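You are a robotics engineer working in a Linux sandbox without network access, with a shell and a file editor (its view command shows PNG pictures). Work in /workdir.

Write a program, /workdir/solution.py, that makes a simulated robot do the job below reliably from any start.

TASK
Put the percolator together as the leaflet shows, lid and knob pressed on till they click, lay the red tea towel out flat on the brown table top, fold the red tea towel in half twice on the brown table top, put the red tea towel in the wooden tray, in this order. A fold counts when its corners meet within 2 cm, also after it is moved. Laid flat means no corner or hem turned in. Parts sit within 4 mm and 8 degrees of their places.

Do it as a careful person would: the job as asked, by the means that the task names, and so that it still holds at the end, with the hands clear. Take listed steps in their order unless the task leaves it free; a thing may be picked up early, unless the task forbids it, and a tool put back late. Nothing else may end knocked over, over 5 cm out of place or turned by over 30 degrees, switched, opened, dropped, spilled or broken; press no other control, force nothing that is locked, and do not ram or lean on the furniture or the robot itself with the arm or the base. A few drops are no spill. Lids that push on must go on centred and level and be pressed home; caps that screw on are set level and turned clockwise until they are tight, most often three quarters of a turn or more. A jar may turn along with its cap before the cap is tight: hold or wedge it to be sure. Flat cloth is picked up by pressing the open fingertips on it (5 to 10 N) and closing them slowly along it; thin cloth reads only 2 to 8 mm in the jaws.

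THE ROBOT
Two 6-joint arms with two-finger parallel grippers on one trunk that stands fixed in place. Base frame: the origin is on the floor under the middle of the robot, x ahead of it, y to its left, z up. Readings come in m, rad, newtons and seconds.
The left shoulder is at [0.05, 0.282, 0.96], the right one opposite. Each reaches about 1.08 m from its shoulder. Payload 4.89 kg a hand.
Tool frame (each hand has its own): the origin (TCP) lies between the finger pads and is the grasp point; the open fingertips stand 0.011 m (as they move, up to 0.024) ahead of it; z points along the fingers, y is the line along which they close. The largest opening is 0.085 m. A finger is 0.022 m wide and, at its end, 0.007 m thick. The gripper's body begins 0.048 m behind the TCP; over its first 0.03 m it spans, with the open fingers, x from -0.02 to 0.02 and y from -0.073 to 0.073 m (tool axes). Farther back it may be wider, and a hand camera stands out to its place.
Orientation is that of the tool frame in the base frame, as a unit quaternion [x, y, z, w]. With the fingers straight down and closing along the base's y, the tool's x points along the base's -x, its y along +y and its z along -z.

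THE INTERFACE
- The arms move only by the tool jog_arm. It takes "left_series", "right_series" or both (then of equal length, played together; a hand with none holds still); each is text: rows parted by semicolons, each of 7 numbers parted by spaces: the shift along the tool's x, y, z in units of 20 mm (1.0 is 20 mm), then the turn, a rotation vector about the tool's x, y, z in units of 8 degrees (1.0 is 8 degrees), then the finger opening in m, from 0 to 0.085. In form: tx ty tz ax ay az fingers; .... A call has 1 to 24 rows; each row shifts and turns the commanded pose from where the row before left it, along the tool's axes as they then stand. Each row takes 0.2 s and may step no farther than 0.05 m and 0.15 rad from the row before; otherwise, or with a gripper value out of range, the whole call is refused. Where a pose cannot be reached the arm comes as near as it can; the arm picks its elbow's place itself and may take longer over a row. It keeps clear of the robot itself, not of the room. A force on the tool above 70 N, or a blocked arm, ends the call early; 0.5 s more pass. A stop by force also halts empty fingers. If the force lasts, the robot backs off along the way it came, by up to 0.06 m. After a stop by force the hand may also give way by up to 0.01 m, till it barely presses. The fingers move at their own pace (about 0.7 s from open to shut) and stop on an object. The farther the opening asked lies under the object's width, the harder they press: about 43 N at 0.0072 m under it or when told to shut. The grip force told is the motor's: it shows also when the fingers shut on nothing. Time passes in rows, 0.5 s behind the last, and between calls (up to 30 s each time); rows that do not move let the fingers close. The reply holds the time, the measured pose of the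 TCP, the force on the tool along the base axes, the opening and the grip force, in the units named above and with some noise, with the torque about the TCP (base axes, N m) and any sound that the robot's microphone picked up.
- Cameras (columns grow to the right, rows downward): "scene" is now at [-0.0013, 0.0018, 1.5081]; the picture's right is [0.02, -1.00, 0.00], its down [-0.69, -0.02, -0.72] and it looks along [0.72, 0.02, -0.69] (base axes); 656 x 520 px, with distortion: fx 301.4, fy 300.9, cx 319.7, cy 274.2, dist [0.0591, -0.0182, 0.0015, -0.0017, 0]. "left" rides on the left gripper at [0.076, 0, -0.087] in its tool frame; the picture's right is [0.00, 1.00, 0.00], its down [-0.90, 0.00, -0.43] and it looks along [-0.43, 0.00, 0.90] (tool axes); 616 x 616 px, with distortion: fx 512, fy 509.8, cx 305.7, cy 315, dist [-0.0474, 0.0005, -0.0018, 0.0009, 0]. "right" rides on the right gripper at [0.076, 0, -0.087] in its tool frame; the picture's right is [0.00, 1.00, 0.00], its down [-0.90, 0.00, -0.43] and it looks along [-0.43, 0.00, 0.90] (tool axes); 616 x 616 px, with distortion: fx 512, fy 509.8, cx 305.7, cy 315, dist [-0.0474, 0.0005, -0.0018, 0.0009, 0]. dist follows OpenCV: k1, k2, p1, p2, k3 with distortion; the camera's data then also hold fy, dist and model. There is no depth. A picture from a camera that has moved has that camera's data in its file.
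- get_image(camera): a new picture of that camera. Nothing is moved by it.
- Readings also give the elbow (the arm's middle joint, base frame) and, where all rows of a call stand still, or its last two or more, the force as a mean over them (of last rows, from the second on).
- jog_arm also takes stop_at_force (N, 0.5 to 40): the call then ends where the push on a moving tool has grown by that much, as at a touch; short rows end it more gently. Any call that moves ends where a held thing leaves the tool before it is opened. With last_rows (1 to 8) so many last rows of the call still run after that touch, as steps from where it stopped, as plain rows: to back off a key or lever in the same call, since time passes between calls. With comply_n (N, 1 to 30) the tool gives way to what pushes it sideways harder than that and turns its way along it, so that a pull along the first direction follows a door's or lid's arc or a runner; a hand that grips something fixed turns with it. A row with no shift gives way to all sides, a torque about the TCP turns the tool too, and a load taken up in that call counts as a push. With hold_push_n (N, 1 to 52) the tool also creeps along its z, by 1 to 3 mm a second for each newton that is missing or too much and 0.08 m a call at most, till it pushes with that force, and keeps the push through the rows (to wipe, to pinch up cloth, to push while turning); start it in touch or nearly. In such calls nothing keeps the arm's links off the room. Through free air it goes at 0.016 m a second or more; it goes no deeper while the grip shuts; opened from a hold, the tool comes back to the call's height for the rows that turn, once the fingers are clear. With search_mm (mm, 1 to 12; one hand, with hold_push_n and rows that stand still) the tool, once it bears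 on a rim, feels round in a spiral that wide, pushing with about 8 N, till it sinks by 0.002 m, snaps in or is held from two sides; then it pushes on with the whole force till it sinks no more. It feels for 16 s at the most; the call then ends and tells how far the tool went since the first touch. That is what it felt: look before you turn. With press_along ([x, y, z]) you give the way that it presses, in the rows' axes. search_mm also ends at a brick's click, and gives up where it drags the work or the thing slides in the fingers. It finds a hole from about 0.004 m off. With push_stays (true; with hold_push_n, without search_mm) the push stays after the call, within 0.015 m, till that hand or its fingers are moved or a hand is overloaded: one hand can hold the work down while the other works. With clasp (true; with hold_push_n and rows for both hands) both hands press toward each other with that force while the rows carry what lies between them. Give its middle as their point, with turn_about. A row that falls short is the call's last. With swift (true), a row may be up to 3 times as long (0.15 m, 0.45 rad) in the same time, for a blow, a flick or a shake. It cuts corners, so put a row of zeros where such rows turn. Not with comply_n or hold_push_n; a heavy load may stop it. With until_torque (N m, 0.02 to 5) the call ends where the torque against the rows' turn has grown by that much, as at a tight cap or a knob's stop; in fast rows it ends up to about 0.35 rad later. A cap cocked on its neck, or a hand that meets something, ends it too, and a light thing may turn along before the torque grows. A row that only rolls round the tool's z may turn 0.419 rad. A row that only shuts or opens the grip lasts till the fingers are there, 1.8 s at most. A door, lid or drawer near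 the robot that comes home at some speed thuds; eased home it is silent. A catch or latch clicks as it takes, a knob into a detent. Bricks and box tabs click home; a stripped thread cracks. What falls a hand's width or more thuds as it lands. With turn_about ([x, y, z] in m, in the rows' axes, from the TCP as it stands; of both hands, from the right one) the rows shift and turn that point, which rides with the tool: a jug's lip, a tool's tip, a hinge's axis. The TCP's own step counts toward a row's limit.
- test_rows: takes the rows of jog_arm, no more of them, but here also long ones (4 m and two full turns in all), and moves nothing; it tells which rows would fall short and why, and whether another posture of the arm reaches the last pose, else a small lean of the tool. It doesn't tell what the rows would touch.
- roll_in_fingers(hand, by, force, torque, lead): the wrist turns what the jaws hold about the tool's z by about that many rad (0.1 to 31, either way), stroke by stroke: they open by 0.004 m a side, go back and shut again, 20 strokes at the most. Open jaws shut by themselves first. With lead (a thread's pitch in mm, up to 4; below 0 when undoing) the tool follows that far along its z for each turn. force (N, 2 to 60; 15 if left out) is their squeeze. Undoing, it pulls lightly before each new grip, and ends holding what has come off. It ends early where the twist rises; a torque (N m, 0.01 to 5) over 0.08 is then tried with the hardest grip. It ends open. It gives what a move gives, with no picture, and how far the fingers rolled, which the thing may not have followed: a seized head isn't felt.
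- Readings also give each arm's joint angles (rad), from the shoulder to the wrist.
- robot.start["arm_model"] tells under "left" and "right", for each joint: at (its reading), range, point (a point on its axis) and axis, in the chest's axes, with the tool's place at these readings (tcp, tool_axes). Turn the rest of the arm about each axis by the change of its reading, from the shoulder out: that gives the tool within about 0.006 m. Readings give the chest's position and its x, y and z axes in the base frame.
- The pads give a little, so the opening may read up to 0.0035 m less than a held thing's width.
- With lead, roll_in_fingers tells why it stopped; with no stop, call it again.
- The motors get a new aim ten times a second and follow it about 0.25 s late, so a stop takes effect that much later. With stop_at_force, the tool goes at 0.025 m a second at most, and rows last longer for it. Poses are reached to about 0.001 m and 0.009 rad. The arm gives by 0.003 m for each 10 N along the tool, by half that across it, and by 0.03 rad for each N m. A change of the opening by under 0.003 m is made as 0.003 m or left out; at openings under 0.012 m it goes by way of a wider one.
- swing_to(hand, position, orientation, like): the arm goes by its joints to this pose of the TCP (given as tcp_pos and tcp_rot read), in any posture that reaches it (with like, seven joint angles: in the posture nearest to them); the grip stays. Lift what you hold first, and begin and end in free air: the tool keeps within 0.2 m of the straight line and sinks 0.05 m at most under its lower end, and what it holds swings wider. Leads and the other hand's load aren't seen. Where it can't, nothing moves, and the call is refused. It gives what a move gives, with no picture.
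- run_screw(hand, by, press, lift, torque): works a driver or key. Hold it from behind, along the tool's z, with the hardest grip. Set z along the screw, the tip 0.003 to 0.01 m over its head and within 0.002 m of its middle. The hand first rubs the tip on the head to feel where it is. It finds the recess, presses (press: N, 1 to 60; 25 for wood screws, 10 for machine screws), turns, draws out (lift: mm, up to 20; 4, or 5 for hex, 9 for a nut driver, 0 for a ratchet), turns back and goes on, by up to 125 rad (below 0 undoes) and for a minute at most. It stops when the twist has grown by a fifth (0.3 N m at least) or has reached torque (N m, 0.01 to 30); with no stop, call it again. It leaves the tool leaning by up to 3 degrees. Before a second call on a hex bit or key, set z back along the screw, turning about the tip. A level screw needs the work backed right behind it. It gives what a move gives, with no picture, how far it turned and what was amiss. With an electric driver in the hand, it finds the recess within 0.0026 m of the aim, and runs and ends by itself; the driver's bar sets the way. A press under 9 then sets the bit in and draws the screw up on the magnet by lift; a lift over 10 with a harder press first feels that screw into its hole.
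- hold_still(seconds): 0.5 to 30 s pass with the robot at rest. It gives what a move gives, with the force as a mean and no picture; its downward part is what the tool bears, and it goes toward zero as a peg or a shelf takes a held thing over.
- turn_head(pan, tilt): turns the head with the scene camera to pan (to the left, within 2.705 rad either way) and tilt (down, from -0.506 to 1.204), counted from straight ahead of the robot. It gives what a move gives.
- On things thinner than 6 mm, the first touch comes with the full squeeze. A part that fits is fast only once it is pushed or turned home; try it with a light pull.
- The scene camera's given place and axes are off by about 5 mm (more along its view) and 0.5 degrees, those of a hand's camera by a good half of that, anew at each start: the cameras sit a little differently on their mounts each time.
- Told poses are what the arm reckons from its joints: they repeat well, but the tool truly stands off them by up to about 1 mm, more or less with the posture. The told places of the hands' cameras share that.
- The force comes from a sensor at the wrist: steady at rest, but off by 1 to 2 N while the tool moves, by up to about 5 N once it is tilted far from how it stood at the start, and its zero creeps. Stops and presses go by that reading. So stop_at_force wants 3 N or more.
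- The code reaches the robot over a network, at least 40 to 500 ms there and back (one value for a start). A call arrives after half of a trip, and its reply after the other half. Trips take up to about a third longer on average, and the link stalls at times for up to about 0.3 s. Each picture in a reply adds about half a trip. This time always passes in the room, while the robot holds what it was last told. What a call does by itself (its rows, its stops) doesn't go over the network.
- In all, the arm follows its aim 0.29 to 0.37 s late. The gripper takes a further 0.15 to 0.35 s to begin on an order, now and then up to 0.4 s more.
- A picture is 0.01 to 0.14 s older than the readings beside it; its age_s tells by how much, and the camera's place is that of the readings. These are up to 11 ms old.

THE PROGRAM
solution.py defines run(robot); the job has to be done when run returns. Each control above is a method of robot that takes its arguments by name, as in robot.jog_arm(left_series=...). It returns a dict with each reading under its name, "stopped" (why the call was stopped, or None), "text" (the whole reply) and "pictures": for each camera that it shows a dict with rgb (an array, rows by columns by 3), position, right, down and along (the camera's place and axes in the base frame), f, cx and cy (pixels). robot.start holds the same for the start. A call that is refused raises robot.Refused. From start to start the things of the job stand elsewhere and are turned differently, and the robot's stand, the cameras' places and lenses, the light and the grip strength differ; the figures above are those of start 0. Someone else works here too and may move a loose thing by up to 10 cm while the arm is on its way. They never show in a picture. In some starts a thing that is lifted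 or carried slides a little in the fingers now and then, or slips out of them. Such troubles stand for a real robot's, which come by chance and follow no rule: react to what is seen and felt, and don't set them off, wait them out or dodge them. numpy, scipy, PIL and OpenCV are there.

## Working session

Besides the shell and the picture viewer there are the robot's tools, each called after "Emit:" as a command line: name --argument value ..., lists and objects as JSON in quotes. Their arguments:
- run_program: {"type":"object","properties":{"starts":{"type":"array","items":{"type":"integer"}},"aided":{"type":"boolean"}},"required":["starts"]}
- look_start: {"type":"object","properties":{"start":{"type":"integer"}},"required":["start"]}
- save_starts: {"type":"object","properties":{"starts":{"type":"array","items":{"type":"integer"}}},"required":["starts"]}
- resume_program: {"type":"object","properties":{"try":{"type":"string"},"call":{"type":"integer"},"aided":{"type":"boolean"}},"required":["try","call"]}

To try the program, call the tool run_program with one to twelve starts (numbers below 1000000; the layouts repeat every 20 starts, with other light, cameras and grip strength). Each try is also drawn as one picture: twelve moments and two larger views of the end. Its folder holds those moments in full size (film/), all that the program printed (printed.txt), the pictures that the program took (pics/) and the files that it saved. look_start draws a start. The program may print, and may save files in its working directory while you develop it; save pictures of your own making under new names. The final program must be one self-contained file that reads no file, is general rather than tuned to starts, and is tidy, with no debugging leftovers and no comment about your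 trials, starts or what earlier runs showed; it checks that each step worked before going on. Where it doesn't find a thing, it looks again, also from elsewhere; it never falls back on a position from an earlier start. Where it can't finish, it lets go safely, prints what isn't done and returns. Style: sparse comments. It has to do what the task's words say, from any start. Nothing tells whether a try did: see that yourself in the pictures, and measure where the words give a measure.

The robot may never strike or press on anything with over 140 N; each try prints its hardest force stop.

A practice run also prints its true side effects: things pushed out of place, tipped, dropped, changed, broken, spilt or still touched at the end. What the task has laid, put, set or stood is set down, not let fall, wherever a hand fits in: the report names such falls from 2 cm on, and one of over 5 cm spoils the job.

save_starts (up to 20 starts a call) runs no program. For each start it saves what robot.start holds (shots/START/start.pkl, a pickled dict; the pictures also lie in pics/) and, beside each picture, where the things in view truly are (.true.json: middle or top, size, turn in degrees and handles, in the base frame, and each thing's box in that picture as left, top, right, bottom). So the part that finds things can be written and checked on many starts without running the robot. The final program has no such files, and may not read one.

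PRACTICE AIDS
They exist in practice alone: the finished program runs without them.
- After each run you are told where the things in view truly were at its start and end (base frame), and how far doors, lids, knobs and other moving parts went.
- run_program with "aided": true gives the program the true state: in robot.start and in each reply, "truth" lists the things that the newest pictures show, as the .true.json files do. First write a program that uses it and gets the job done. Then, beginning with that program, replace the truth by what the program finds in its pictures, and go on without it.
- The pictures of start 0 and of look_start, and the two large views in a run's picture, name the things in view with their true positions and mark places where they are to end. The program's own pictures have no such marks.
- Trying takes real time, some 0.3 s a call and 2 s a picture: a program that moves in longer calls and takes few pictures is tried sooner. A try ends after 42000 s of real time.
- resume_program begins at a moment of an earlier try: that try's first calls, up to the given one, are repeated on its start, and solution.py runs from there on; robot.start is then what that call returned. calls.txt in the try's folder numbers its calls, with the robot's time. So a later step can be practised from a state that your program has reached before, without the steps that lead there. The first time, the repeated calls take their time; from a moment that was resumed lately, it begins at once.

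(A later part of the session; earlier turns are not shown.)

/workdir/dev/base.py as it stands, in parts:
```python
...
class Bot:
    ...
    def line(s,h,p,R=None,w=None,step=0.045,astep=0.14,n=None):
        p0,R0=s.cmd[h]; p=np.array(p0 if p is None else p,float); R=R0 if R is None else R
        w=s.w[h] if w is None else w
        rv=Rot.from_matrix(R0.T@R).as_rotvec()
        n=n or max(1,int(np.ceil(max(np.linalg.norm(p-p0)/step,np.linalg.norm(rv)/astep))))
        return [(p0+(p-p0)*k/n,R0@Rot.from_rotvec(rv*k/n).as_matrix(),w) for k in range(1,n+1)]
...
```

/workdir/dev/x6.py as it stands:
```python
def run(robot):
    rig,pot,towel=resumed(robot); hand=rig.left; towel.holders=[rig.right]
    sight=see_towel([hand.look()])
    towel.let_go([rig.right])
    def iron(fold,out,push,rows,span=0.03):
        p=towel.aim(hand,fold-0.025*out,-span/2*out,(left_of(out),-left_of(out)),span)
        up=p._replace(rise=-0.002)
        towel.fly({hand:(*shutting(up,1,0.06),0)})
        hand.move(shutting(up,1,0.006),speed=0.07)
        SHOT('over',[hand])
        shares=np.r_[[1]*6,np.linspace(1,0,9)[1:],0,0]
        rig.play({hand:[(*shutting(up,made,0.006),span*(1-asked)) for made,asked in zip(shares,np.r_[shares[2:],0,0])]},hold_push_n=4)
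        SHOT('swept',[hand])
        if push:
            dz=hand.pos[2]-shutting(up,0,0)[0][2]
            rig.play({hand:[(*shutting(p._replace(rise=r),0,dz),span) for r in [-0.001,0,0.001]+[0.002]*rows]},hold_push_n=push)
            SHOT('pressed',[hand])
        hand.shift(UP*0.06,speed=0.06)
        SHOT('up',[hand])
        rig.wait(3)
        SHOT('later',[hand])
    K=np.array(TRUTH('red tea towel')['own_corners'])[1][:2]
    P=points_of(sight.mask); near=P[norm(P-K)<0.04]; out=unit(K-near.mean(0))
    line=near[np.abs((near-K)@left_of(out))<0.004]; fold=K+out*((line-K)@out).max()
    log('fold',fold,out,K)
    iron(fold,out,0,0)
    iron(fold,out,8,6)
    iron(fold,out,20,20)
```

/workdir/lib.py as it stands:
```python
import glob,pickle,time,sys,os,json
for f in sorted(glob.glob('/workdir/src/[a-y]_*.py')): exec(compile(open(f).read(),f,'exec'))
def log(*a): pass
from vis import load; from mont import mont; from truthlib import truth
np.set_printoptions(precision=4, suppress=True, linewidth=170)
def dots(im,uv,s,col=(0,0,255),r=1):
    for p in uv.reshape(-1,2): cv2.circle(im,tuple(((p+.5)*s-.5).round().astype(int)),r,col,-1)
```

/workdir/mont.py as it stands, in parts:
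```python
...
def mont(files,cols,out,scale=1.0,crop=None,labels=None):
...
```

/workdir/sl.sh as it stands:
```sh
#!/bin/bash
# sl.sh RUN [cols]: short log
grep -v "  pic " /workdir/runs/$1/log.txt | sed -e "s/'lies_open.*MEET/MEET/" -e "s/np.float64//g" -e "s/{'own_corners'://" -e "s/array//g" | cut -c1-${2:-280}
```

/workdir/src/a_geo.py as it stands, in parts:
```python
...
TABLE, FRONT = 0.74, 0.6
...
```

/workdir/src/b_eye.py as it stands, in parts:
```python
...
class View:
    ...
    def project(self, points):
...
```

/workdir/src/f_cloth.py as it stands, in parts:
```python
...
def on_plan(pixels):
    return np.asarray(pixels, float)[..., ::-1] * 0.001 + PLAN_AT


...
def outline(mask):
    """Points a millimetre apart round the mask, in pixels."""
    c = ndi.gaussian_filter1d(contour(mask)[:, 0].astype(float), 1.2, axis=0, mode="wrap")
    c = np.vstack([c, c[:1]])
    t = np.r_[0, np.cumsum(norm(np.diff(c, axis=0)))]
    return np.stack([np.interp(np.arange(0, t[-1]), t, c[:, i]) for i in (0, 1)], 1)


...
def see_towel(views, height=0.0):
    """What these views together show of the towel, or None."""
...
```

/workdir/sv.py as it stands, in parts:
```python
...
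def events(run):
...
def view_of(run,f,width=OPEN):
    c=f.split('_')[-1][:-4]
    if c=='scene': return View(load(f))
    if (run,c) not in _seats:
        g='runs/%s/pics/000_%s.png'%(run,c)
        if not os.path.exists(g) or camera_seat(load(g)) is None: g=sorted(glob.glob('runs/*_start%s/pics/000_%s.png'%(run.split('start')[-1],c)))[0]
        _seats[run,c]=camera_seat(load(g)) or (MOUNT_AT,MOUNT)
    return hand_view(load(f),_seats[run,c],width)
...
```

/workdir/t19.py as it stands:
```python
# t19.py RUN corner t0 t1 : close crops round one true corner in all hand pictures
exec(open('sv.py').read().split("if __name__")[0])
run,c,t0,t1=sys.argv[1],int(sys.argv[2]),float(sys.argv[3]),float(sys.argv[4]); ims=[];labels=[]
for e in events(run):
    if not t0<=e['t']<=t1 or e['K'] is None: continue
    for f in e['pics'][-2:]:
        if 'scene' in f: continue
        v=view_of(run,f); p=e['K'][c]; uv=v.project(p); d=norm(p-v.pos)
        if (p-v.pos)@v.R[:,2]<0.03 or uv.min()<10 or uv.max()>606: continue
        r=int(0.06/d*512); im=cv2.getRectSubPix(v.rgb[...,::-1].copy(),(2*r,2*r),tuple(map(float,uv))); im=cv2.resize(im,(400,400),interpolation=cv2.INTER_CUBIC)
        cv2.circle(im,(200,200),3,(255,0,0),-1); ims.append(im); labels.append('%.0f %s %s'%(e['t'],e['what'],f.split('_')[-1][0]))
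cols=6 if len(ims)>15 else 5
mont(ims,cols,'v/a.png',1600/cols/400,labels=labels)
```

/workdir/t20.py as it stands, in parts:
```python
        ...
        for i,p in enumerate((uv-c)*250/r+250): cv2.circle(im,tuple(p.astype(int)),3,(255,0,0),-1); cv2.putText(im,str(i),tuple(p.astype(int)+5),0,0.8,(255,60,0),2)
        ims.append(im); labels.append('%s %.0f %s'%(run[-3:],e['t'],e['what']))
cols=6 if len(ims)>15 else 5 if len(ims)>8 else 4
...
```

Emit:
resume_program --try "037_start115" --call 160 --aided true

```text
start 115: the program crashed; ended at 280 s after 9 calls; force stops 0; side effects: none; picture: runs/038_start115/film.png
truly, at the start (base frame, m): percolator pot middle [0.802, -0.204, 0.802], turned 174.0 degrees; pump stem middle [0.657, 0.053, 0.798], turned -151.0 degrees; grounds basket middle [0.888, -0.45, 0.759], turned -70.0 degrees; spreader disc middle [0.685, -0.053, 0.747], turned 28.0 degrees; percolator lid middle [0.725, -0.394, 0.754], turned 33.0 degrees; lid knob middle [0.671, -0.207, 0.753], turned -172.0 degrees; red tea towel middle [0.901, 0.158, 0.759], its own corners [[0.801, 0.152, 0.741], [0.894, 0.202, 0.741], [1.053, 0.233, 0.741], [0.909, 0.085, 0.741]], 28% lying open; brown table top top [0.91, 0.1, 0.74], turned -90.0 degrees; wooden tray inside top [0.802, 0.432, 0.744], turned -86.0 degrees; wooden tray middle [0.802, 0.432, 0.755], turned -86.0 degrees
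truly, at the end (base frame, m): percolator pot middle [0.802, -0.46, 0.802], turned 174.0 degrees; percolator lid middle [0.805, -0.461, 0.873], turned 46.0 degrees; lid knob middle [0.805, -0.461, 0.89], turned -176.0 degrees; red tea towel middle [0.887, -0.017, 0.749], its own corners [[0.89, -0.227, 0.741], [0.785, -0.098, 0.752], [0.863, 0.193, 0.741], [0.834, 0.038, 0.741]], 39% lying open; brown table top top [0.91, 0.1, 0.74], turned -90.0 degrees; wooden tray inside top [0.802, 0.432, 0.744], turned -86.0 degrees; wooden tray middle [0.802, 0.432, 0.755], turned -86.0 degrees
Traceback (most recent call last):
  File "solution.py", line 1668, in run
    iron(fold,out,0,0)
    ~~~~^^^^^^^^^^^^^^
  File "solution.py", line 1650, in iron
    towel.fly({hand:(*shutting(up,1,0.06),0)})
    ~~~~~~~~~^^^^^^^^^^^^^^^^^^^^^^^^^^^^^^^^^
  File "solution.py", line 1078, in fly
    raise Again("the way was blocked")
<run_path>.Again: the way was blocked
```

```bash
cd /workdir && ls runs | tail -3 && ./sl.sh 038_start115 420; cat runs/038_start115/calls.txt | tail -12
```

```text
037_start122
037_start123
038_start115
  0.0 down [(([ 0.8875, -0.2033,  0.786 ]), 4.2, ([ 0., -2.,  0.]))]  [[0.899, -0.216, 0.752], [0.785, -0.098, 0.752], [0.863, 0.193, 0.741], [0.834, 0.038, 0.741]], 'lies_open': 0.37, 'top_z': 0.784} 
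267.1 opened [(([ 0.8875, -0.2033,  0.786 ]), 35.0, ([-0., -2.,  0.]))]  [[0.89, -0.227, 0.741], [0.785, -0.098, 0.752], [0.863, 0.193, 0.741], [0.834, 0.038, 0.741]], 'lies_open': 0.39, 'top_z': 0.773} 
269.1 fold [ 0.784 -0.098] [-1.     -0.0047] [ 0.785 -0.098]
273.8   !! 6 ['left hand out of reach, approached as far as the arm can: row 19 (row 19: joint 3 at its end (1 is at the shoulder); short by 0.003 m and 0.035 rad)']
158 258.0 s jog_arm
159 262.3 s jog_arm
160 262.3 s get_image
161 263.5 s hold_still
162 263.6 s get_image
163 264.0 s get_image
164 267.1 s jog_arm
165 267.2 s get_image
166 269.1 s jog_arm
167 273.8 s jog_arm
168 277.9 s jog_arm
169 280.4 s jog_arm
```

```bash
cd /workdir && sed -i 's/    towel.let_go(\[rig.right\])/    towel.let_go([rig.right]); hand=rig.right/' dev/x6.py && python3 res.py 037_start115 dev/x6.py
```

```text
(no output)
```

Emit:
resume_program --try "037_start115" --call 160 --aided true

```text
start 115: the program ran to its end; ended at 320 s after 37 calls; force stops 0; side effects: none; picture: runs/039_start115/film.png
truly, at the start (base frame, m): percolator pot middle [0.802, -0.204, 0.802], turned 174.0 degrees; pump stem middle [0.657, 0.053, 0.798], turned -151.0 degrees; grounds basket middle [0.888, -0.45, 0.759], turned -70.0 degrees; spreader disc middle [0.685, -0.053, 0.747], turned 28.0 degrees; percolator lid middle [0.725, -0.394, 0.754], turned 33.0 degrees; lid knob middle [0.671, -0.207, 0.753], turned -172.0 degrees; red tea towel middle [0.901, 0.158, 0.759], its own corners [[0.801, 0.152, 0.741], [0.894, 0.202, 0.741], [1.053, 0.233, 0.741], [0.909, 0.085, 0.741]], 28% lying open; brown table top top [0.91, 0.1, 0.74], turned -90.0 degrees; wooden tray inside top [0.802, 0.432, 0.744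], turned -86.0 degrees; wooden tray middle [0.802, 0.432, 0.755], turned -86.0 degrees
truly, at the end (base frame, m): red tea towel middle [0.887, -0.017, 0.749], its own corners [[0.888, -0.227, 0.741], [0.774, -0.098, 0.75], [0.863, 0.193, 0.741], [0.834, 0.038, 0.741]], 39% lying open; brown table top top [0.91, 0.1, 0.74], turned -90.0 degrees; wooden tray inside top [0.802, 0.432, 0.744], turned -86.0 degrees; leaflet middle [1.071, -0.315, 0.873], turned -91.0 degrees; wooden tray middle [0.802, 0.432, 0.755], turned -86.0 degrees
```

```bash
cd /workdir && ./sl.sh 039_start115 220; python3 t19.py 039_start115 1 0 1000
```

```text
  0.0 down [(([ 0.8874, -0.2033,  0.7858]), 4.2, ([-0., -2.,  0.]))]  [[0.899, -0.216, 0.752], [0.785, -0.098, 0.752], [0.863, 0.193, 0.741], [0.834, 0.038, 0.741]], 'lies_open': 0.37, 'top_z': 0.784} 
266.9 opened [(([ 0.8874, -0.2034,  0.7858]), 35.7, ([ 0., -2.,  1.]))]  [[0.888, -0.227, 0.741], [0.785, -0.098, 0.752], [0.863, 0.193, 0.741], [0.834, 0.038, 0.741]], 'lies_open': 0.39, 'top_z': 0.773} 
268.9 fold [ 0.784 -0.098] [-1.     -0.0069] [ 0.785 -0.098]
273.6 over [(([ 0.814 , -0.0978,  0.7709]), 0.0, ([1., 0., 1.]))]  [[0.888, -0.227, 0.741], [0.785, -0.098, 0.752], [0.863, 0.193, 0.741], [0.834, 0.038, 0.741]], 'lies_open': 0.39, 'top_z': 0.773} 
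277.9 swept [(([ 0.7941, -0.0977,  0.7658]), 30.4, ([ 0., -1.,  5.]))]  [[0.888, -0.227, 0.741], [0.772, -0.097, 0.742], [0.863, 0.193, 0.741], [0.834, 0.038, 0.741]], 'lies_open': 0.39, 'top_z': 0.773} 
280.3 up [(([ 0.7939, -0.098 ,  0.824 ]), 30.4, ([-0., -1.,  1.]))]  [[0.888, -0.227, 0.741], [0.776, -0.097, 0.75], [0.863, 0.193, 0.741], [0.834, 0.038, 0.741]], 'lies_open': 0.39, 'top_z': 0.773} 
284.0 later [(([ 0.7938, -0.098 ,  0.8238]), 30.4, ([-0., -1.,  1.]))]  [[0.888, -0.227, 0.741], [0.776, -0.097, 0.75], [0.863, 0.193, 0.741], [0.834, 0.038, 0.741]], 'lies_open': 0.39, 'top_z': 0.773} 
287.7 over [(([ 0.8141, -0.0985,  0.7718]), 0.0, ([1., 0., 1.]))]  [[0.888, -0.227, 0.741], [0.776, -0.097, 0.75], [0.863, 0.193, 0.741], [0.834, 0.038, 0.741]], 'lies_open': 0.39, 'top_z': 0.773} 
292.3 swept [(([ 0.7937, -0.0975,  0.7656]), 30.0, ([1., 0., 4.]))]  [[0.888, -0.227, 0.741], [0.77, -0.097, 0.742], [0.863, 0.193, 0.741], [0.834, 0.038, 0.741]], 'lies_open': 0.39, 'top_z': 0.773} 
294.9 pressed [(([ 0.7925, -0.0977,  0.7653]), 30.0, ([ 1., -2.,  8.]))]  [[0.888, -0.227, 0.741], [0.77, -0.097, 0.74], [0.863, 0.193, 0.741], [0.834, 0.038, 0.741]], 'lies_open': 0.39, 'top_z': 0.773} 
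297.3 up [(([ 0.7925, -0.0982,  0.822 ]), 30.0, ([ 0., -0.,  1.]))]  [[0.888, -0.227, 0.741], [0.774, -0.097, 0.75], [0.863, 0.193, 0.741], [0.834, 0.038, 0.741]], 'lies_open': 0.39, 'top_z': 0.773} 
301.1 later [(([ 0.7926, -0.0982,  0.8219]), 30.0, ([ 0., -1.,  1.]))]  [[0.888, -0.227, 0.741], [0.774, -0.097, 0.75], [0.863, 0.193, 0.741], [0.834, 0.038, 0.741]], 'lies_open': 0.39, 'top_z': 0.773} 
305.0 over [(([ 0.8136, -0.0979,  0.7707]), 0.0, ([0., 0., 1.]))]  [[0.888, -0.227, 0.741], [0.774, -0.097, 0.75], [0.863, 0.193, 0.741], [0.834, 0.038, 0.741]], 'lies_open': 0.39, 'top_z': 0.773} 
309.2 swept [(([ 0.7941, -0.0979,  0.7655]), 30.0, ([ 0., -0.,  3.]))]  [[0.888, -0.227, 0.741], [0.77, -0.097, 0.743], [0.863, 0.193, 0.741], [0.834, 0.038, 0.741]], 'lies_open': 0.39, 'top_z': 0.773} 
314.6 pressed [(([ 0.7923, -0.0975,  0.7643]), 31.2, ([-4., -0., 21.]))]  [[0.888, -0.227, 0.741], [0.772, -0.097, 0.74], [0.863, 0.193, 0.741], [0.834, 0.038, 0.741]], 'lies_open': 0.39, 'top_z': 0.773} 
316.1   !! 33 ['stopped in row 5 (right hand): the held thing left the tool; the commanded pose is now the measured one']
316.1 up [(([ 0.7921, -0.0979,  0.7898]), 30.0, ([ 0., -0.,  0.]))]  [[0.888, -0.227, 0.741], [0.774, -0.098, 0.75], [0.863, 0.193, 0.741], [0.834, 0.038, 0.741]], 'lies_open': 0.39, 'top_z': 0.773} 
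319.8 later [(([ 0.7923, -0.0979,  0.7897]), 30.0, ([ 0., -1.,  1.]))]  [[0.888, -0.227, 0.741], [0.774, -0.098, 0.75], [0.863, 0.193, 0.741], [0.834, 0.038, 0.741]], 'lies_open': 0.39, 'top_z': 0.773} 
```

View /workdir/v/a.png

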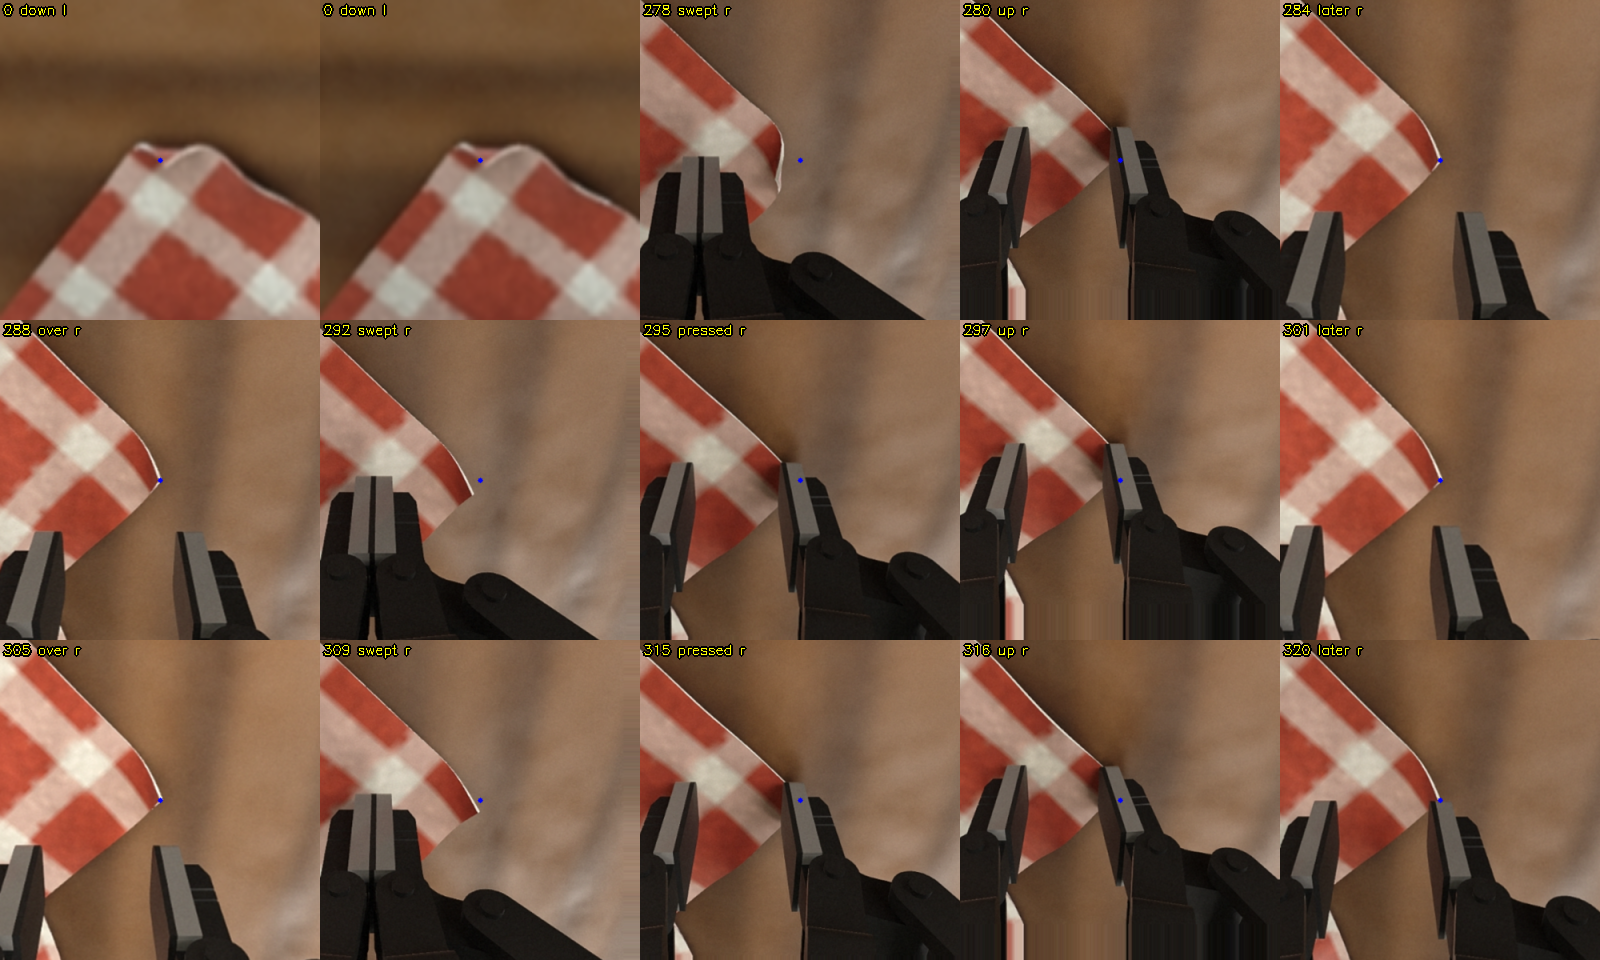

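```bash
cd /workdir && cat > t22.py <<'E'
# t22.py RUN...: the view of the stowed towel
exec(open('sv.py').read().split("if __name__")[0])
ims=[];labels=[]
for run in sys.argv[1:]:
    ev=events(run)
    for i,e in enumerate(ev):
        if e['what']=='stowed?':
            f=next(x['pics'][-1] for x in ev[i::-1] if x['pics']); v=view_of(run,f); s=see_towel([v],0.012); K=ev[i+1]['K']
            im=v.rgb[...,::-1].copy(); c=on_plan(outline(s.mask)); dots(im,v.project(np.c_[c,np.full(len(c),TABLE+0.012)])[::3],1,(255,255,0),1)
            if K is not None: dots(im,v.project(K),1,(255,0,0),3)
            ims.append(im); labels.append(run)
cols=min(4,len(ims)); mont(ims,cols,'v/a.png',min(1,1600/cols/616),labels=labels)
E
python3 t22.py 037_start112 037_start113 037_start116 037_start121; for s in 117 119 123 121; do echo $s; grep -E "== (first|second|hem)|lifted|taut" runs/037_start$s/log.txt | awk '$1<390' | sed -e "s/{'own.*//" -e "s/array//g" | cut -c1-120; done
```

```text
117
165.8 == first [ 0.9675 -0.0454]
188.9 lifted [(([ 0.9346, -0.0003,  0.7699]), 2.7, ([ 0., -1., -0.]))] 
205.4 == second [0.875  0.1086] 0.33 0.381 0.399
229.3 lifted [(([0.8157, 0.1194, 0.771 ]), 2.4, ([0., 0., 0.]))] 
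243.7 taut 0.4246004357039686 [ 0.1 -3.5 -0.4] [0.2 3.5 0.3]
260.7 == second [0.7234 0.077 ] 0.53 0.324 0.38
283.3 lifted [(([0.7826, 0.0861, 0.7713]), 2.4, ([ 0.,  0., -0.]))] 
292.9 taut 0.3277012969153464 [-0.1 -2.1 -0.2] [-0.2  2.   0.2]
310.5 == hem True False [(([0.6914, 0.1964]), np.float64(0.44)), (([ 0.6726, -0.1565]), np.float64(0.37)), (([0.9365, 0.
335.3 lifted [(([0.7487, 0.1791, 0.7713]), 2.7, ([-0.,  0., -1.])), (([ 0.7326, -0.1409,  0.7725]), 4.0, ([-0., -0.,  0.
344.1 taut 0.3266013012833844 [-0.3 -2.6 -0.2] [-0.2  2.3  0.4]
361.7 == hem True False [(([0.6831, 0.1661]), np.float64(0.43)), (([ 0.6931, -0.1939]), np.float64(0.67)), (([0.926 , 0.
387.2 lifted [(([0.7402, 0.1469, 0.7712]), 2.7, ([-0., -0., -1.])), (([ 0.7496, -0.169 ,  0.7729]), 2.4, ([0., 0., 1.]))
119
185.9 == first [0.8761 0.0867]
209.7 lifted [(([0.8875, 0.1457, 0.7702]), 2.7, ([ 0.,  1., -0.]))] 
226.8 == second [ 0.6502 -0.1402] 0.45 0.353 0.389
250.4 lifted [(([ 0.709 , -0.1262,  0.7735]), 3.9, ([-0., -0., -1.]))] 
259.3 taut 0.3307058360537352 [ 0.5 -2.6 -0.1] [ 0.   2.4 -0.6]
276.9 == second [0.7152 0.1349] 0.6 0.347 0.353
300.0 lifted [(([0.7756, 0.1242, 0.7713]), 3.1, ([ 1.,  0., -0.]))] 
311.7 taut 0.3675039863729372 [ 0.3 -1.9  0.5] [ 0.2  2.2 -0.2]
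329.2 == second [ 0.7788 -0.1125] 0.3 0.317 0.367
352.8 lifted [(([ 0.8394, -0.1074,  0.7709]), 2.3, ([0., 0., 0.]))] 
363.4 taut 0.3270022018274495 [ 0.9 -2.  -0.8] [0.4 1.9 0.1]
381.8 == hem True True [(([0.6921, 0.1737]), np.float64(0.54)), (([ 0.7175, -0.2066]), np.float64(0.63)), (([0.9217, 0.1
123
160.6 == first [0.994  0.1881]
182.7 lifted [(([0.9357, 0.1763, 0.7687]), 2.4, ([-1., -0., -2.]))] 
200.3 == second [ 0.8073 -0.2347] -0.5 0.439 0.44
223.3 lifted [(([ 0.8363, -0.177 ,  0.77  ]), 1.5, ([ 0., -0., -0.]))] 
238.1 taut 0.4460009529137802 [ 0.1 -2.7 -0.7] [-0.2  2.7  0.2]
254.3 == second [ 0.7012 -0.0752] 0.45 0.332 0.432
275.9 lifted [(([ 0.7603, -0.0877,  0.7712]), 2.7, ([-0.,  0.,  0.]))] 
284.8 taut 0.3290019756779585 [-0.1 -2.7  0. ] [-0.1  2.7  0.7]
301.6 == hem True False [(([0.6889, 0.1776]), -0.5), (([ 0.6901, -0.1997]), np.float64(0.7)), (([0.9363, 0.1936]), -0.5)
325.7 lifted [(([0.7451, 0.1576, 0.7725]), 6.3, ([-0.,  0., -0.])), (([ 0.7461, -0.1735,  0.7717]), 2.4, ([-0., -1.,  0.
334.6 taut 0.34610244148228714 [-0.3 -3.3 -0.8] [-0.1  3.1  0.5]
351.5 == hem True True [(([0.7207, 0.2228]), np.float64(0.42)), (([ 0.6875, -0.1576]), np.float64(0.39)), (([0.9416, 0.1
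376.3 lifted [(([0.7731, 0.1931, 0.7722]), 4.8, ([-0., -1., -0.])), (([ 0.7459, -0.1426,  0.7712]), 2.4, ([-0., -0.,  0.
388.1 taut 0.389600320841757 [-2.5 -5.4 -1.3] [0.7 4.6 0.1]
121
172.6 == first [ 0.7552 -0.0325]
193.8 lifted [(([0.7874, 0.0169, 0.7704]), 3.0, ([-0., -1., -2.]))] 
210.6 == second [0.797 0.11 ] -0.23 0.362 0.371
230.8 lifted [(([0.8595, 0.0932, 0.7708]), 3.0, ([ 1., -1., -1.]))] 
240.7 taut 0.3769025736181699 [ 0.5 -3.1  0.1] [-0.4  1.8 -1.5]
256.1 == hem True True [(([0.7111, 0.1909]), np.float64(0.3)), (([ 0.6792, -0.1865]), np.float64(0.49)), (([0.931 , 0.19
278.0 lifted [(([0.7691, 0.1676, 0.7722]), 2.2, ([ 1., -1., -0.])), (([ 0.7349, -0.1689,  0.7706]), 3.0, ([-1.,  0., -1.
285.8 taut 0.344907074441798 [-0.5 -2.2 -1. ] [ 0.6  2.6 -1.1]
304.9 == hem False False [(([0.6384, 0.1936]), np.float64(0.25)), (([ 0.641 , -0.1904]), np.float64(0.54)), (([0.8854, 0
327.4 lifted [(([0.8307, 0.205 , 0.7702]), 3.0, ([ 1., -1.,  0.])), (([ 0.8596, -0.1696,  0.7692]), 2.2, ([-1., -1., -1.
337.9 taut 0.3834032602886939 [ 0.6 -3.4 -0.3] [-0.5  2.1 -1.3]
353.4 == hem True True [(([0.6814, 0.207 ]), np.float64(0.49)), (([ 0.675 , -0.2043]), np.float64(0.56)), (([0.9475, 0.1
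374.7 lifted [(([0.7372, 0.1811, 0.7714]), 3.0, ([ 1., -0., -1.])), (([ 0.7318, -0.1846,  0.7706]), 2.2, ([ 0., -0., -1.
384.0 taut 0.37610192767386874 [-0.4 -2.5 -1.1] [-0.1  2.9 -0.8]
```

View /workdir/v/a.png

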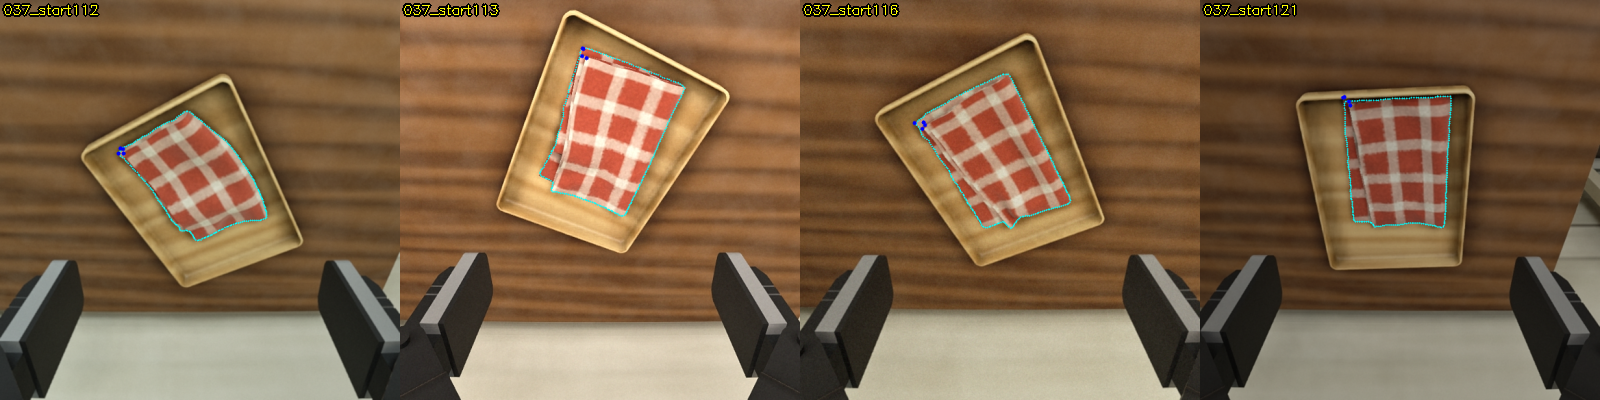

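```bash
cd /workdir && cat > t23.py <<'E'
# t23.py RUN...: plan crops (2 px/mm) after fold 2, before the stow and in the tray
exec(open('sv.py').read().split("if __name__")[0])
ims=[];labels=[]
def crop(run,f,K,h):
    v=view_of(run,f); s=see_towel([v],h); c=s.centre
    r,q=np.mgrid[0:520,0:400]; P=np.dstack([c[0]-(r-260)/2000,c[1]-(q-200)/2000,np.full(r.shape,TABLE+h)])
    im=cv2.remap(v.rgb,v.project(P).astype(np.float32),None,cv2.INTER_CUBIC)[...,::-1].copy()
    for k in K if K is not None else []: cv2.circle(im,(int(200-(k[1]-c[1])*2000),int(260-(k[0]-c[0])*2000)),3,(255,0,0),-1)
    cv2.line(im,(10,510),(50,510),(255,255,255),3)
    return im
for run in sys.argv[1:]:
    ev=events(run); turned=False
    for i,e in enumerate(ev):
        if e['what']=='turned': turned=True
        if e['what']=='round': turned=False
        if turned and e['what']=='sight' and len(e['pics'])>1:
            if ev[i+2]['what']=='folded?' or ev[i+1]['what']=='folded?' or '-a' in run: ims.append(crop(run,e['pics'][-1],e['K'],0.003)); labels.append('%s %.0f'%(run[-3:],e['t']))
        if e['what']=='stowed?':
            ims.append(crop(run,next(x['pics'][-1] for x in ev[i::-1] if x['pics']),ev[i+1]['K'],0.012)); labels.append('%s tray'%run[-3:])
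cols=4 if len(ims)<9 else 6; mont(ims,cols,'v/a.png',1600/cols/400,labels=labels)
E
python3 t23.py 037_start112 037_start113 037_start116 037_start121
```

```text
(no output)
```

View /workdir/v/a.png

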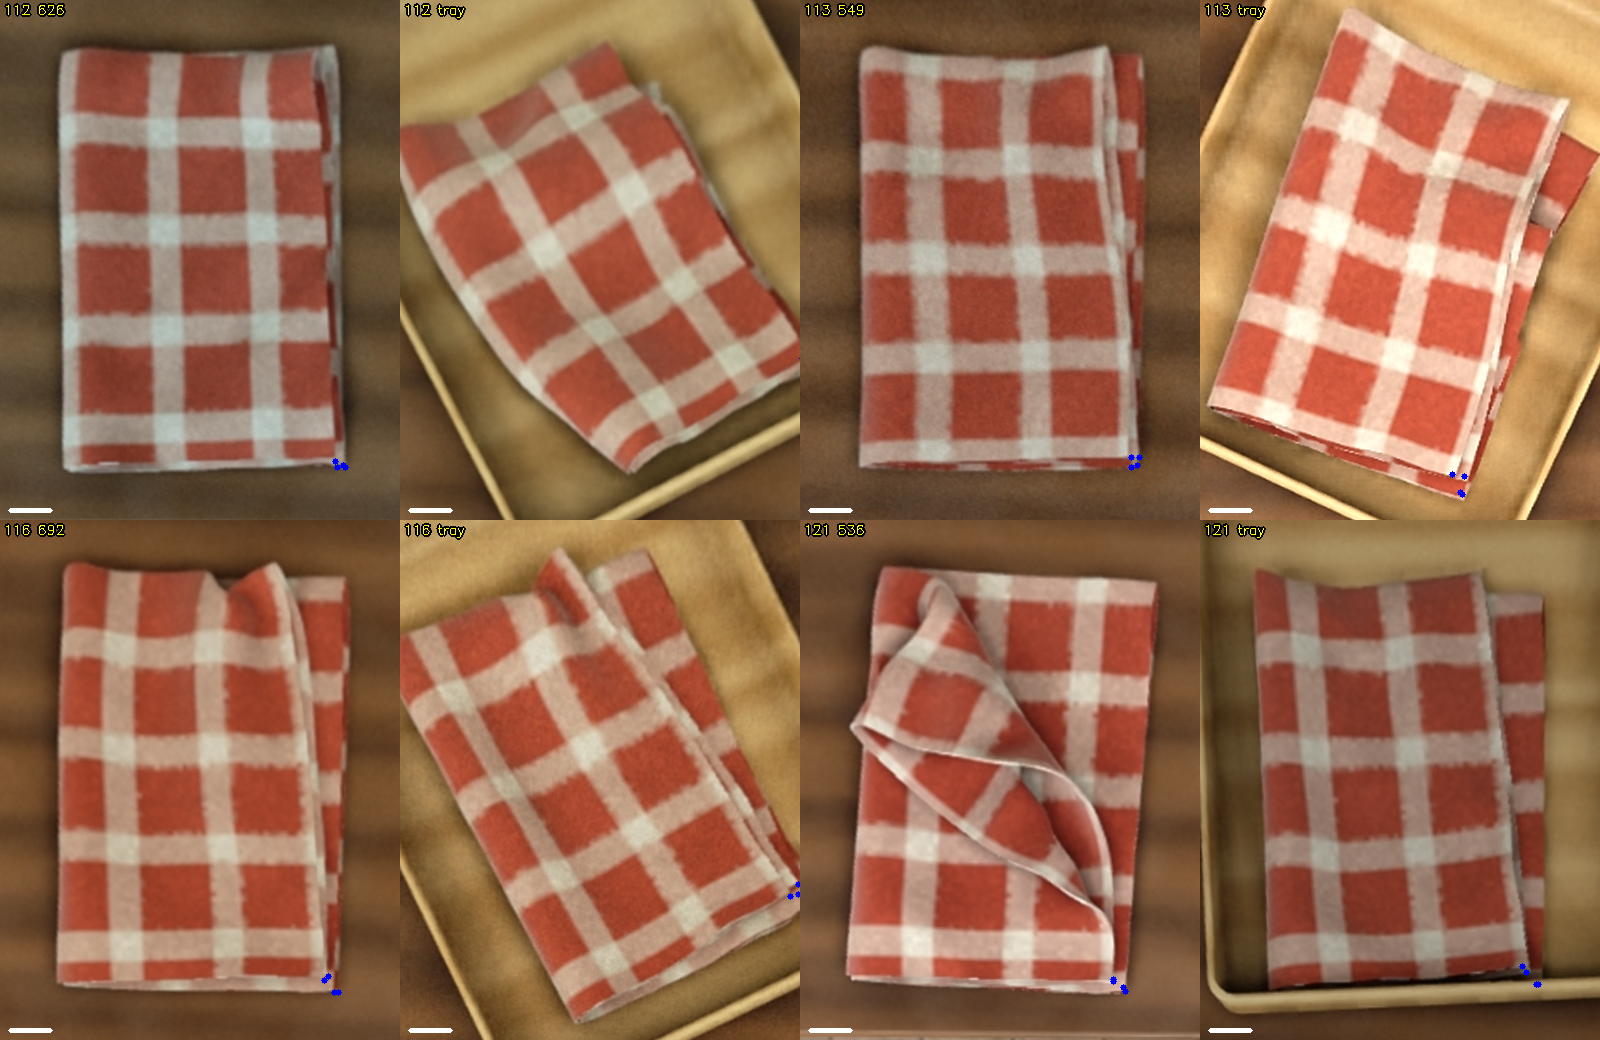

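```bash
cd /workdir; cat > t24.py <<'E'
# t24.py RUN...: the right hand's pictures during fold 2
exec(open('sv.py').read().split("if __name__")[0])
ims=[];labels=[]
for run in sys.argv[1:]:
    ev=events(run); i=next(i for i,e in enumerate(ev) if e['what']=='ends'); row=[]
    for e in ev[i:]:
        if e['what']=='sight': break
        if e['what'] in('over','shut','lifted','turned','opened'):
            print(run[-3:],re.sub(r"array|\{'own.*",'',e['line'].strip())[:170])
            row+=[(f,e) for f in e['pics'] if 'right' in f][-1:]
    row=(row+[None]*6)[:6] if len(row)<=6 else row[-6:]
    for x in row:
        ims.append(cv2.imread(x[0])[100:616,50:566] if x else np.zeros((516,516,3),np.uint8)); labels.append(x and '%s %.0f %s'%(run[-3:],x[1]['t'],x[1]['what']) or '')
mont(ims,6,'v/a.png',1600/6/516,labels=labels)
E
python3 t24.py 037_start112 037_start113 037_start116 037_start120 037_start121; grep -h -B1 -A1 "stopped in row 3 (right" runs/037_start1{12,21}/log.txt | cut -c1-220; grep -h " ends " runs/037_*/log.txt
```

```text
112 550.9 over [(([0.7636, 0.0899, 0.7699]), 36.1, ([-0.,  0.,  0.]))] 
112 564.2 shut [(([0.7637, 0.0729, 0.7665]), 0.0, ([-2.,  3.,  7.]))] 
112 565.8 lifted [(([0.7634, 0.0713, 0.7712]), 0.0, ([-1.,  0., -0.]))] 
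112 570.5 over [(([0.7646, 0.0898, 0.7697]), 36.1, ([-0.,  0.,  0.]))] 
112 583.6 shut [(([0.7639, 0.0743, 0.766 ]), 2.0, ([-0.,  3., 10.]))] 
112 585.4 lifted [(([0.7639, 0.0728, 0.7714]), 2.0, ([-0.,  1., -0.]))] 
112 589.3 turned [(([ 0.5762, -0.0247,  0.8404]), 2.4, ([0., 4., 3.])), (([ 0.766 , -0.0198,  0.8516]), 2.0, ([-1.,  1., -1.]))] 
112 593.4 turned [(([ 0.5806, -0.1476,  0.7578]), 2.4, ([-0.,  3.,  4.])), (([ 0.7679, -0.1102,  0.7742]), 2.0, ([-1., -1.,  0.]))] 
112 596.1 opened [(([ 0.7685, -0.1194,  0.767 ]), 24.4, ([-1.,  1.,  2.]))] 
112 600.6 opened [(([ 0.5799, -0.1476,  0.7589]), 12.1, ([-2.,  3.,  5.]))] 
113 467.0 over [(([0.7622, 0.0865, 0.7704]), 36.0, ([ 0.,  1., -0.]))] 
113 480.8 shut [(([0.7615, 0.0692, 0.7662]), 0.0, ([0., 3., 8.]))] 
113 482.8 lifted [(([0.7615, 0.0682, 0.7712]), 0.0, ([ 0.,  2., -0.]))] 
113 488.2 over [(([0.7621, 0.0862, 0.7699]), 36.0, ([0., 0., 0.]))] 
113 501.8 shut [(([0.7621, 0.0741, 0.7654]), 1.6, ([-1.,  3., 10.]))] 
113 503.9 lifted [(([0.7618, 0.0726, 0.7704]), 1.6, ([-0.,  0., -1.]))] 
113 508.0 turned [(([ 0.577 , -0.0279,  0.8397]), 2.4, ([ 0.,  2., -2.])), (([ 0.7644, -0.0215,  0.8522]), 1.6, ([0., 2., 0.]))] 
113 512.6 turned [(([ 0.5829, -0.1496,  0.7581]), 2.4, ([ 3.,  3., -0.])), (([ 0.767 , -0.1117,  0.7743]), 1.6, ([-2., -1.,  2.]))] 
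113 516.1 opened [(([ 0.7676, -0.1203,  0.767 ]), 24.4, ([2., 3., 3.]))] 
113 521.3 opened [(([ 0.581 , -0.1499,  0.7581]), 12.4, ([-2.,  2.,  0.]))] 
116 612.2 over [(([0.7732, 0.0857, 0.7704]), 35.9, ([-1.,  0.,  1.]))] 
116 625.6 shut [(([0.7712, 0.0704, 0.7655]), 0.0, ([-4.,  3.,  7.]))] 
116 627.5 lifted [(([0.7713, 0.0682, 0.7713]), 0.0, ([-0.,  0.,  0.]))] 
116 632.6 over [(([0.7727, 0.0867, 0.769 ]), 35.9, ([-1.,  0.,  0.]))] 
116 645.8 shut [(([0.7718, 0.0732, 0.7647]), 2.7, ([-2.,  4., 10.]))] 
116 647.9 lifted [(([0.7714, 0.0719, 0.7693]), 2.4, ([-2.,  2., -1.]))] 
116 652.1 turned [(([ 0.5764, -0.026 ,  0.84  ]), 2.4, ([-1.,  1.,  1.])), (([ 0.7738, -0.0227,  0.8524]), 2.4, ([-0.,  2.,  1.]))] 
116 656.6 turned [(([ 0.5808, -0.1481,  0.7579]), 2.4, ([2., 2., 2.])), (([ 0.7748, -0.1124,  0.7739]), 2.4, ([-4.,  2.,  2.]))] 
116 660.0 opened [(([ 0.7756, -0.121 ,  0.7671]), 24.3, ([0., 3., 4.]))] 
116 665.0 opened [(([ 0.5792, -0.1484,  0.7586]), 11.6, ([-1.,  1.,  3.]))] 
120 642.9 over [(([0.7657, 0.0906, 0.7701]), 36.9, ([ 1., -0.,  0.]))] 
120 657.1 shut [(([0.7652, 0.0731, 0.7663]), 0.0, ([1., 2., 6.]))] 
120 659.2 lifted [(([0.7648, 0.072 , 0.7723]), 0.0, ([1., 1., 1.]))] 
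120 664.9 over [(([0.766 , 0.0896, 0.7707]), 36.0, ([1., 0., 1.]))] 
120 678.9 shut [(([0.7659, 0.0788, 0.7652]), 2.1, ([-0.,  3., 10.]))] 
120 681.3 lifted [(([0.7655, 0.0772, 0.7713]), 2.1, ([0., 1., 0.]))] 
120 685.6 turned [(([ 0.5762, -0.0254,  0.84  ]), 2.4, ([ 1.,  1., -0.])), (([ 0.7664, -0.0189,  0.8524]), 2.1, ([1., 1., 1.]))] 
120 690.5 turned [(([ 0.5805, -0.1478,  0.7578]), 2.4, ([5., 3., 1.])), (([ 0.7691, -0.1102,  0.7749]), 2.1, ([-4., -2.,  2.]))] 
120 694.3 opened [(([ 0.77  , -0.1185,  0.7671]), 25.2, ([2., 0., 4.]))] 
120 699.8 opened [(([ 0.5784, -0.1481,  0.7586]), 11.7, ([-0.,  1.,  2.]))] 
121 483.8 over [(([0.7664, 0.0852, 0.7708]), 36.3, ([-1., -1., -1.]))] 
121 496.3 shut [(([0.7653, 0.0667, 0.7656]), 0.7, ([0., 2., 7.]))] 
121 497.8 lifted [(([0.7645, 0.0657, 0.77  ]), 0.7, ([-0., -0., -2.]))] 
121 501.4 turned [(([ 0.5762, -0.028 ,  0.8383]), 2.2, ([-3.,  2., -1.])), (([ 0.7683, -0.0228,  0.851 ]), 0.7, ([-0.,  0., -0.]))] 
121 505.2 turned [(([ 0.581 , -0.1475,  0.7582]), 2.2, ([-3.,  2., -0.])), (([ 0.7704, -0.1117,  0.7748]), 0.7, ([ 0.,  1., -1.]))] 
121 507.6 opened [(([ 0.7704, -0.1209,  0.7672]), 24.8, ([0., 1., 2.]))] 
121 511.9 opened [(([ 0.5809, -0.1477,  0.7587]), 11.8, ([-5.,  2.,  2.]))] 
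105.8 locate pot 0.012 [ 0.9042 -0.1606  0.8588] 0.96
111.3   !! 68 ["stopped in row 3 (right hand): the force on the tool changed by as much as was asked; the commanded pose now lies on the row's line, as far along as the tool go"]
111.3 in [  0.2565  -0.7012 137.8534] [0.  0.2 1. ]
--
564.2 shut [(array([0.7637, 0.0729, 0.7665]), 0.0, array([-2.,  3.,  7.]))] {'own_corners': [[0.577, -0.163, 0.728], [0.571, 0.109, 0.75], [0.566, 0.114, 0.752], [0.576, -0.158, 0.731]], 'lies_open': 0.48, 'top_z': 0.762
565.8   !! 311 ['stopped in row 3 (right hand): the held thing left the tool; the commanded pose is now the measured one']
565.8   pic 312 right
--
 96.5 locate pot 0.012 [ 0.8868 -0.1548  0.858 ] 0.97
101.4   !! 67 ["stopped in row 3 (right hand): the force on the tool changed by as much as was asked; the commanded pose now lies on the row's line, as far along as the tool go"]
101.4 in [  0.4018  -0.2383 138.2354] [ 0.3 -0.5  0.6]
--
496.3 shut [(array([0.7653, 0.0667, 0.7656]), 0.7, array([0., 2., 7.]))] {'own_corners': [[0.573, 0.109, 0.75], [0.583, -0.165, 0.727], [0.583, -0.164, 0.729], [0.571, 0.109, 0.751]], 'lies_open': 0.48, 'top_z': 0.762} M
497.8   !! 299 ['stopped in row 3 (right hand): the held thing left the tool; the commanded pose is now the measured one']
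497.8   pic 300 right
527.9 ends [ 0.596  -0.0245] 0.12289999999999997 [ 0.7635 -0.0264] 0.09819999999999998 -0.20817668793668356
442.0 ends [ 0.596  -0.0277] 0.12224999999999998 [ 0.7621 -0.0286] 0.097075 -0.0861002697572957
587.8 ends [ 0.596  -0.0264] 0.12285 [ 0.7711 -0.0292] 0.09774999999999998 -0.584766781362147
616.9 ends [ 0.596  -0.0254] 0.122825 [ 0.7648 -0.0258] 0.09814999999999999 -0.48828985910503697
461.9 ends [ 0.596  -0.0279] 0.12099999999999998 [ 0.7655 -0.0294] 0.09687499999999999 -0.10549793872798374
```

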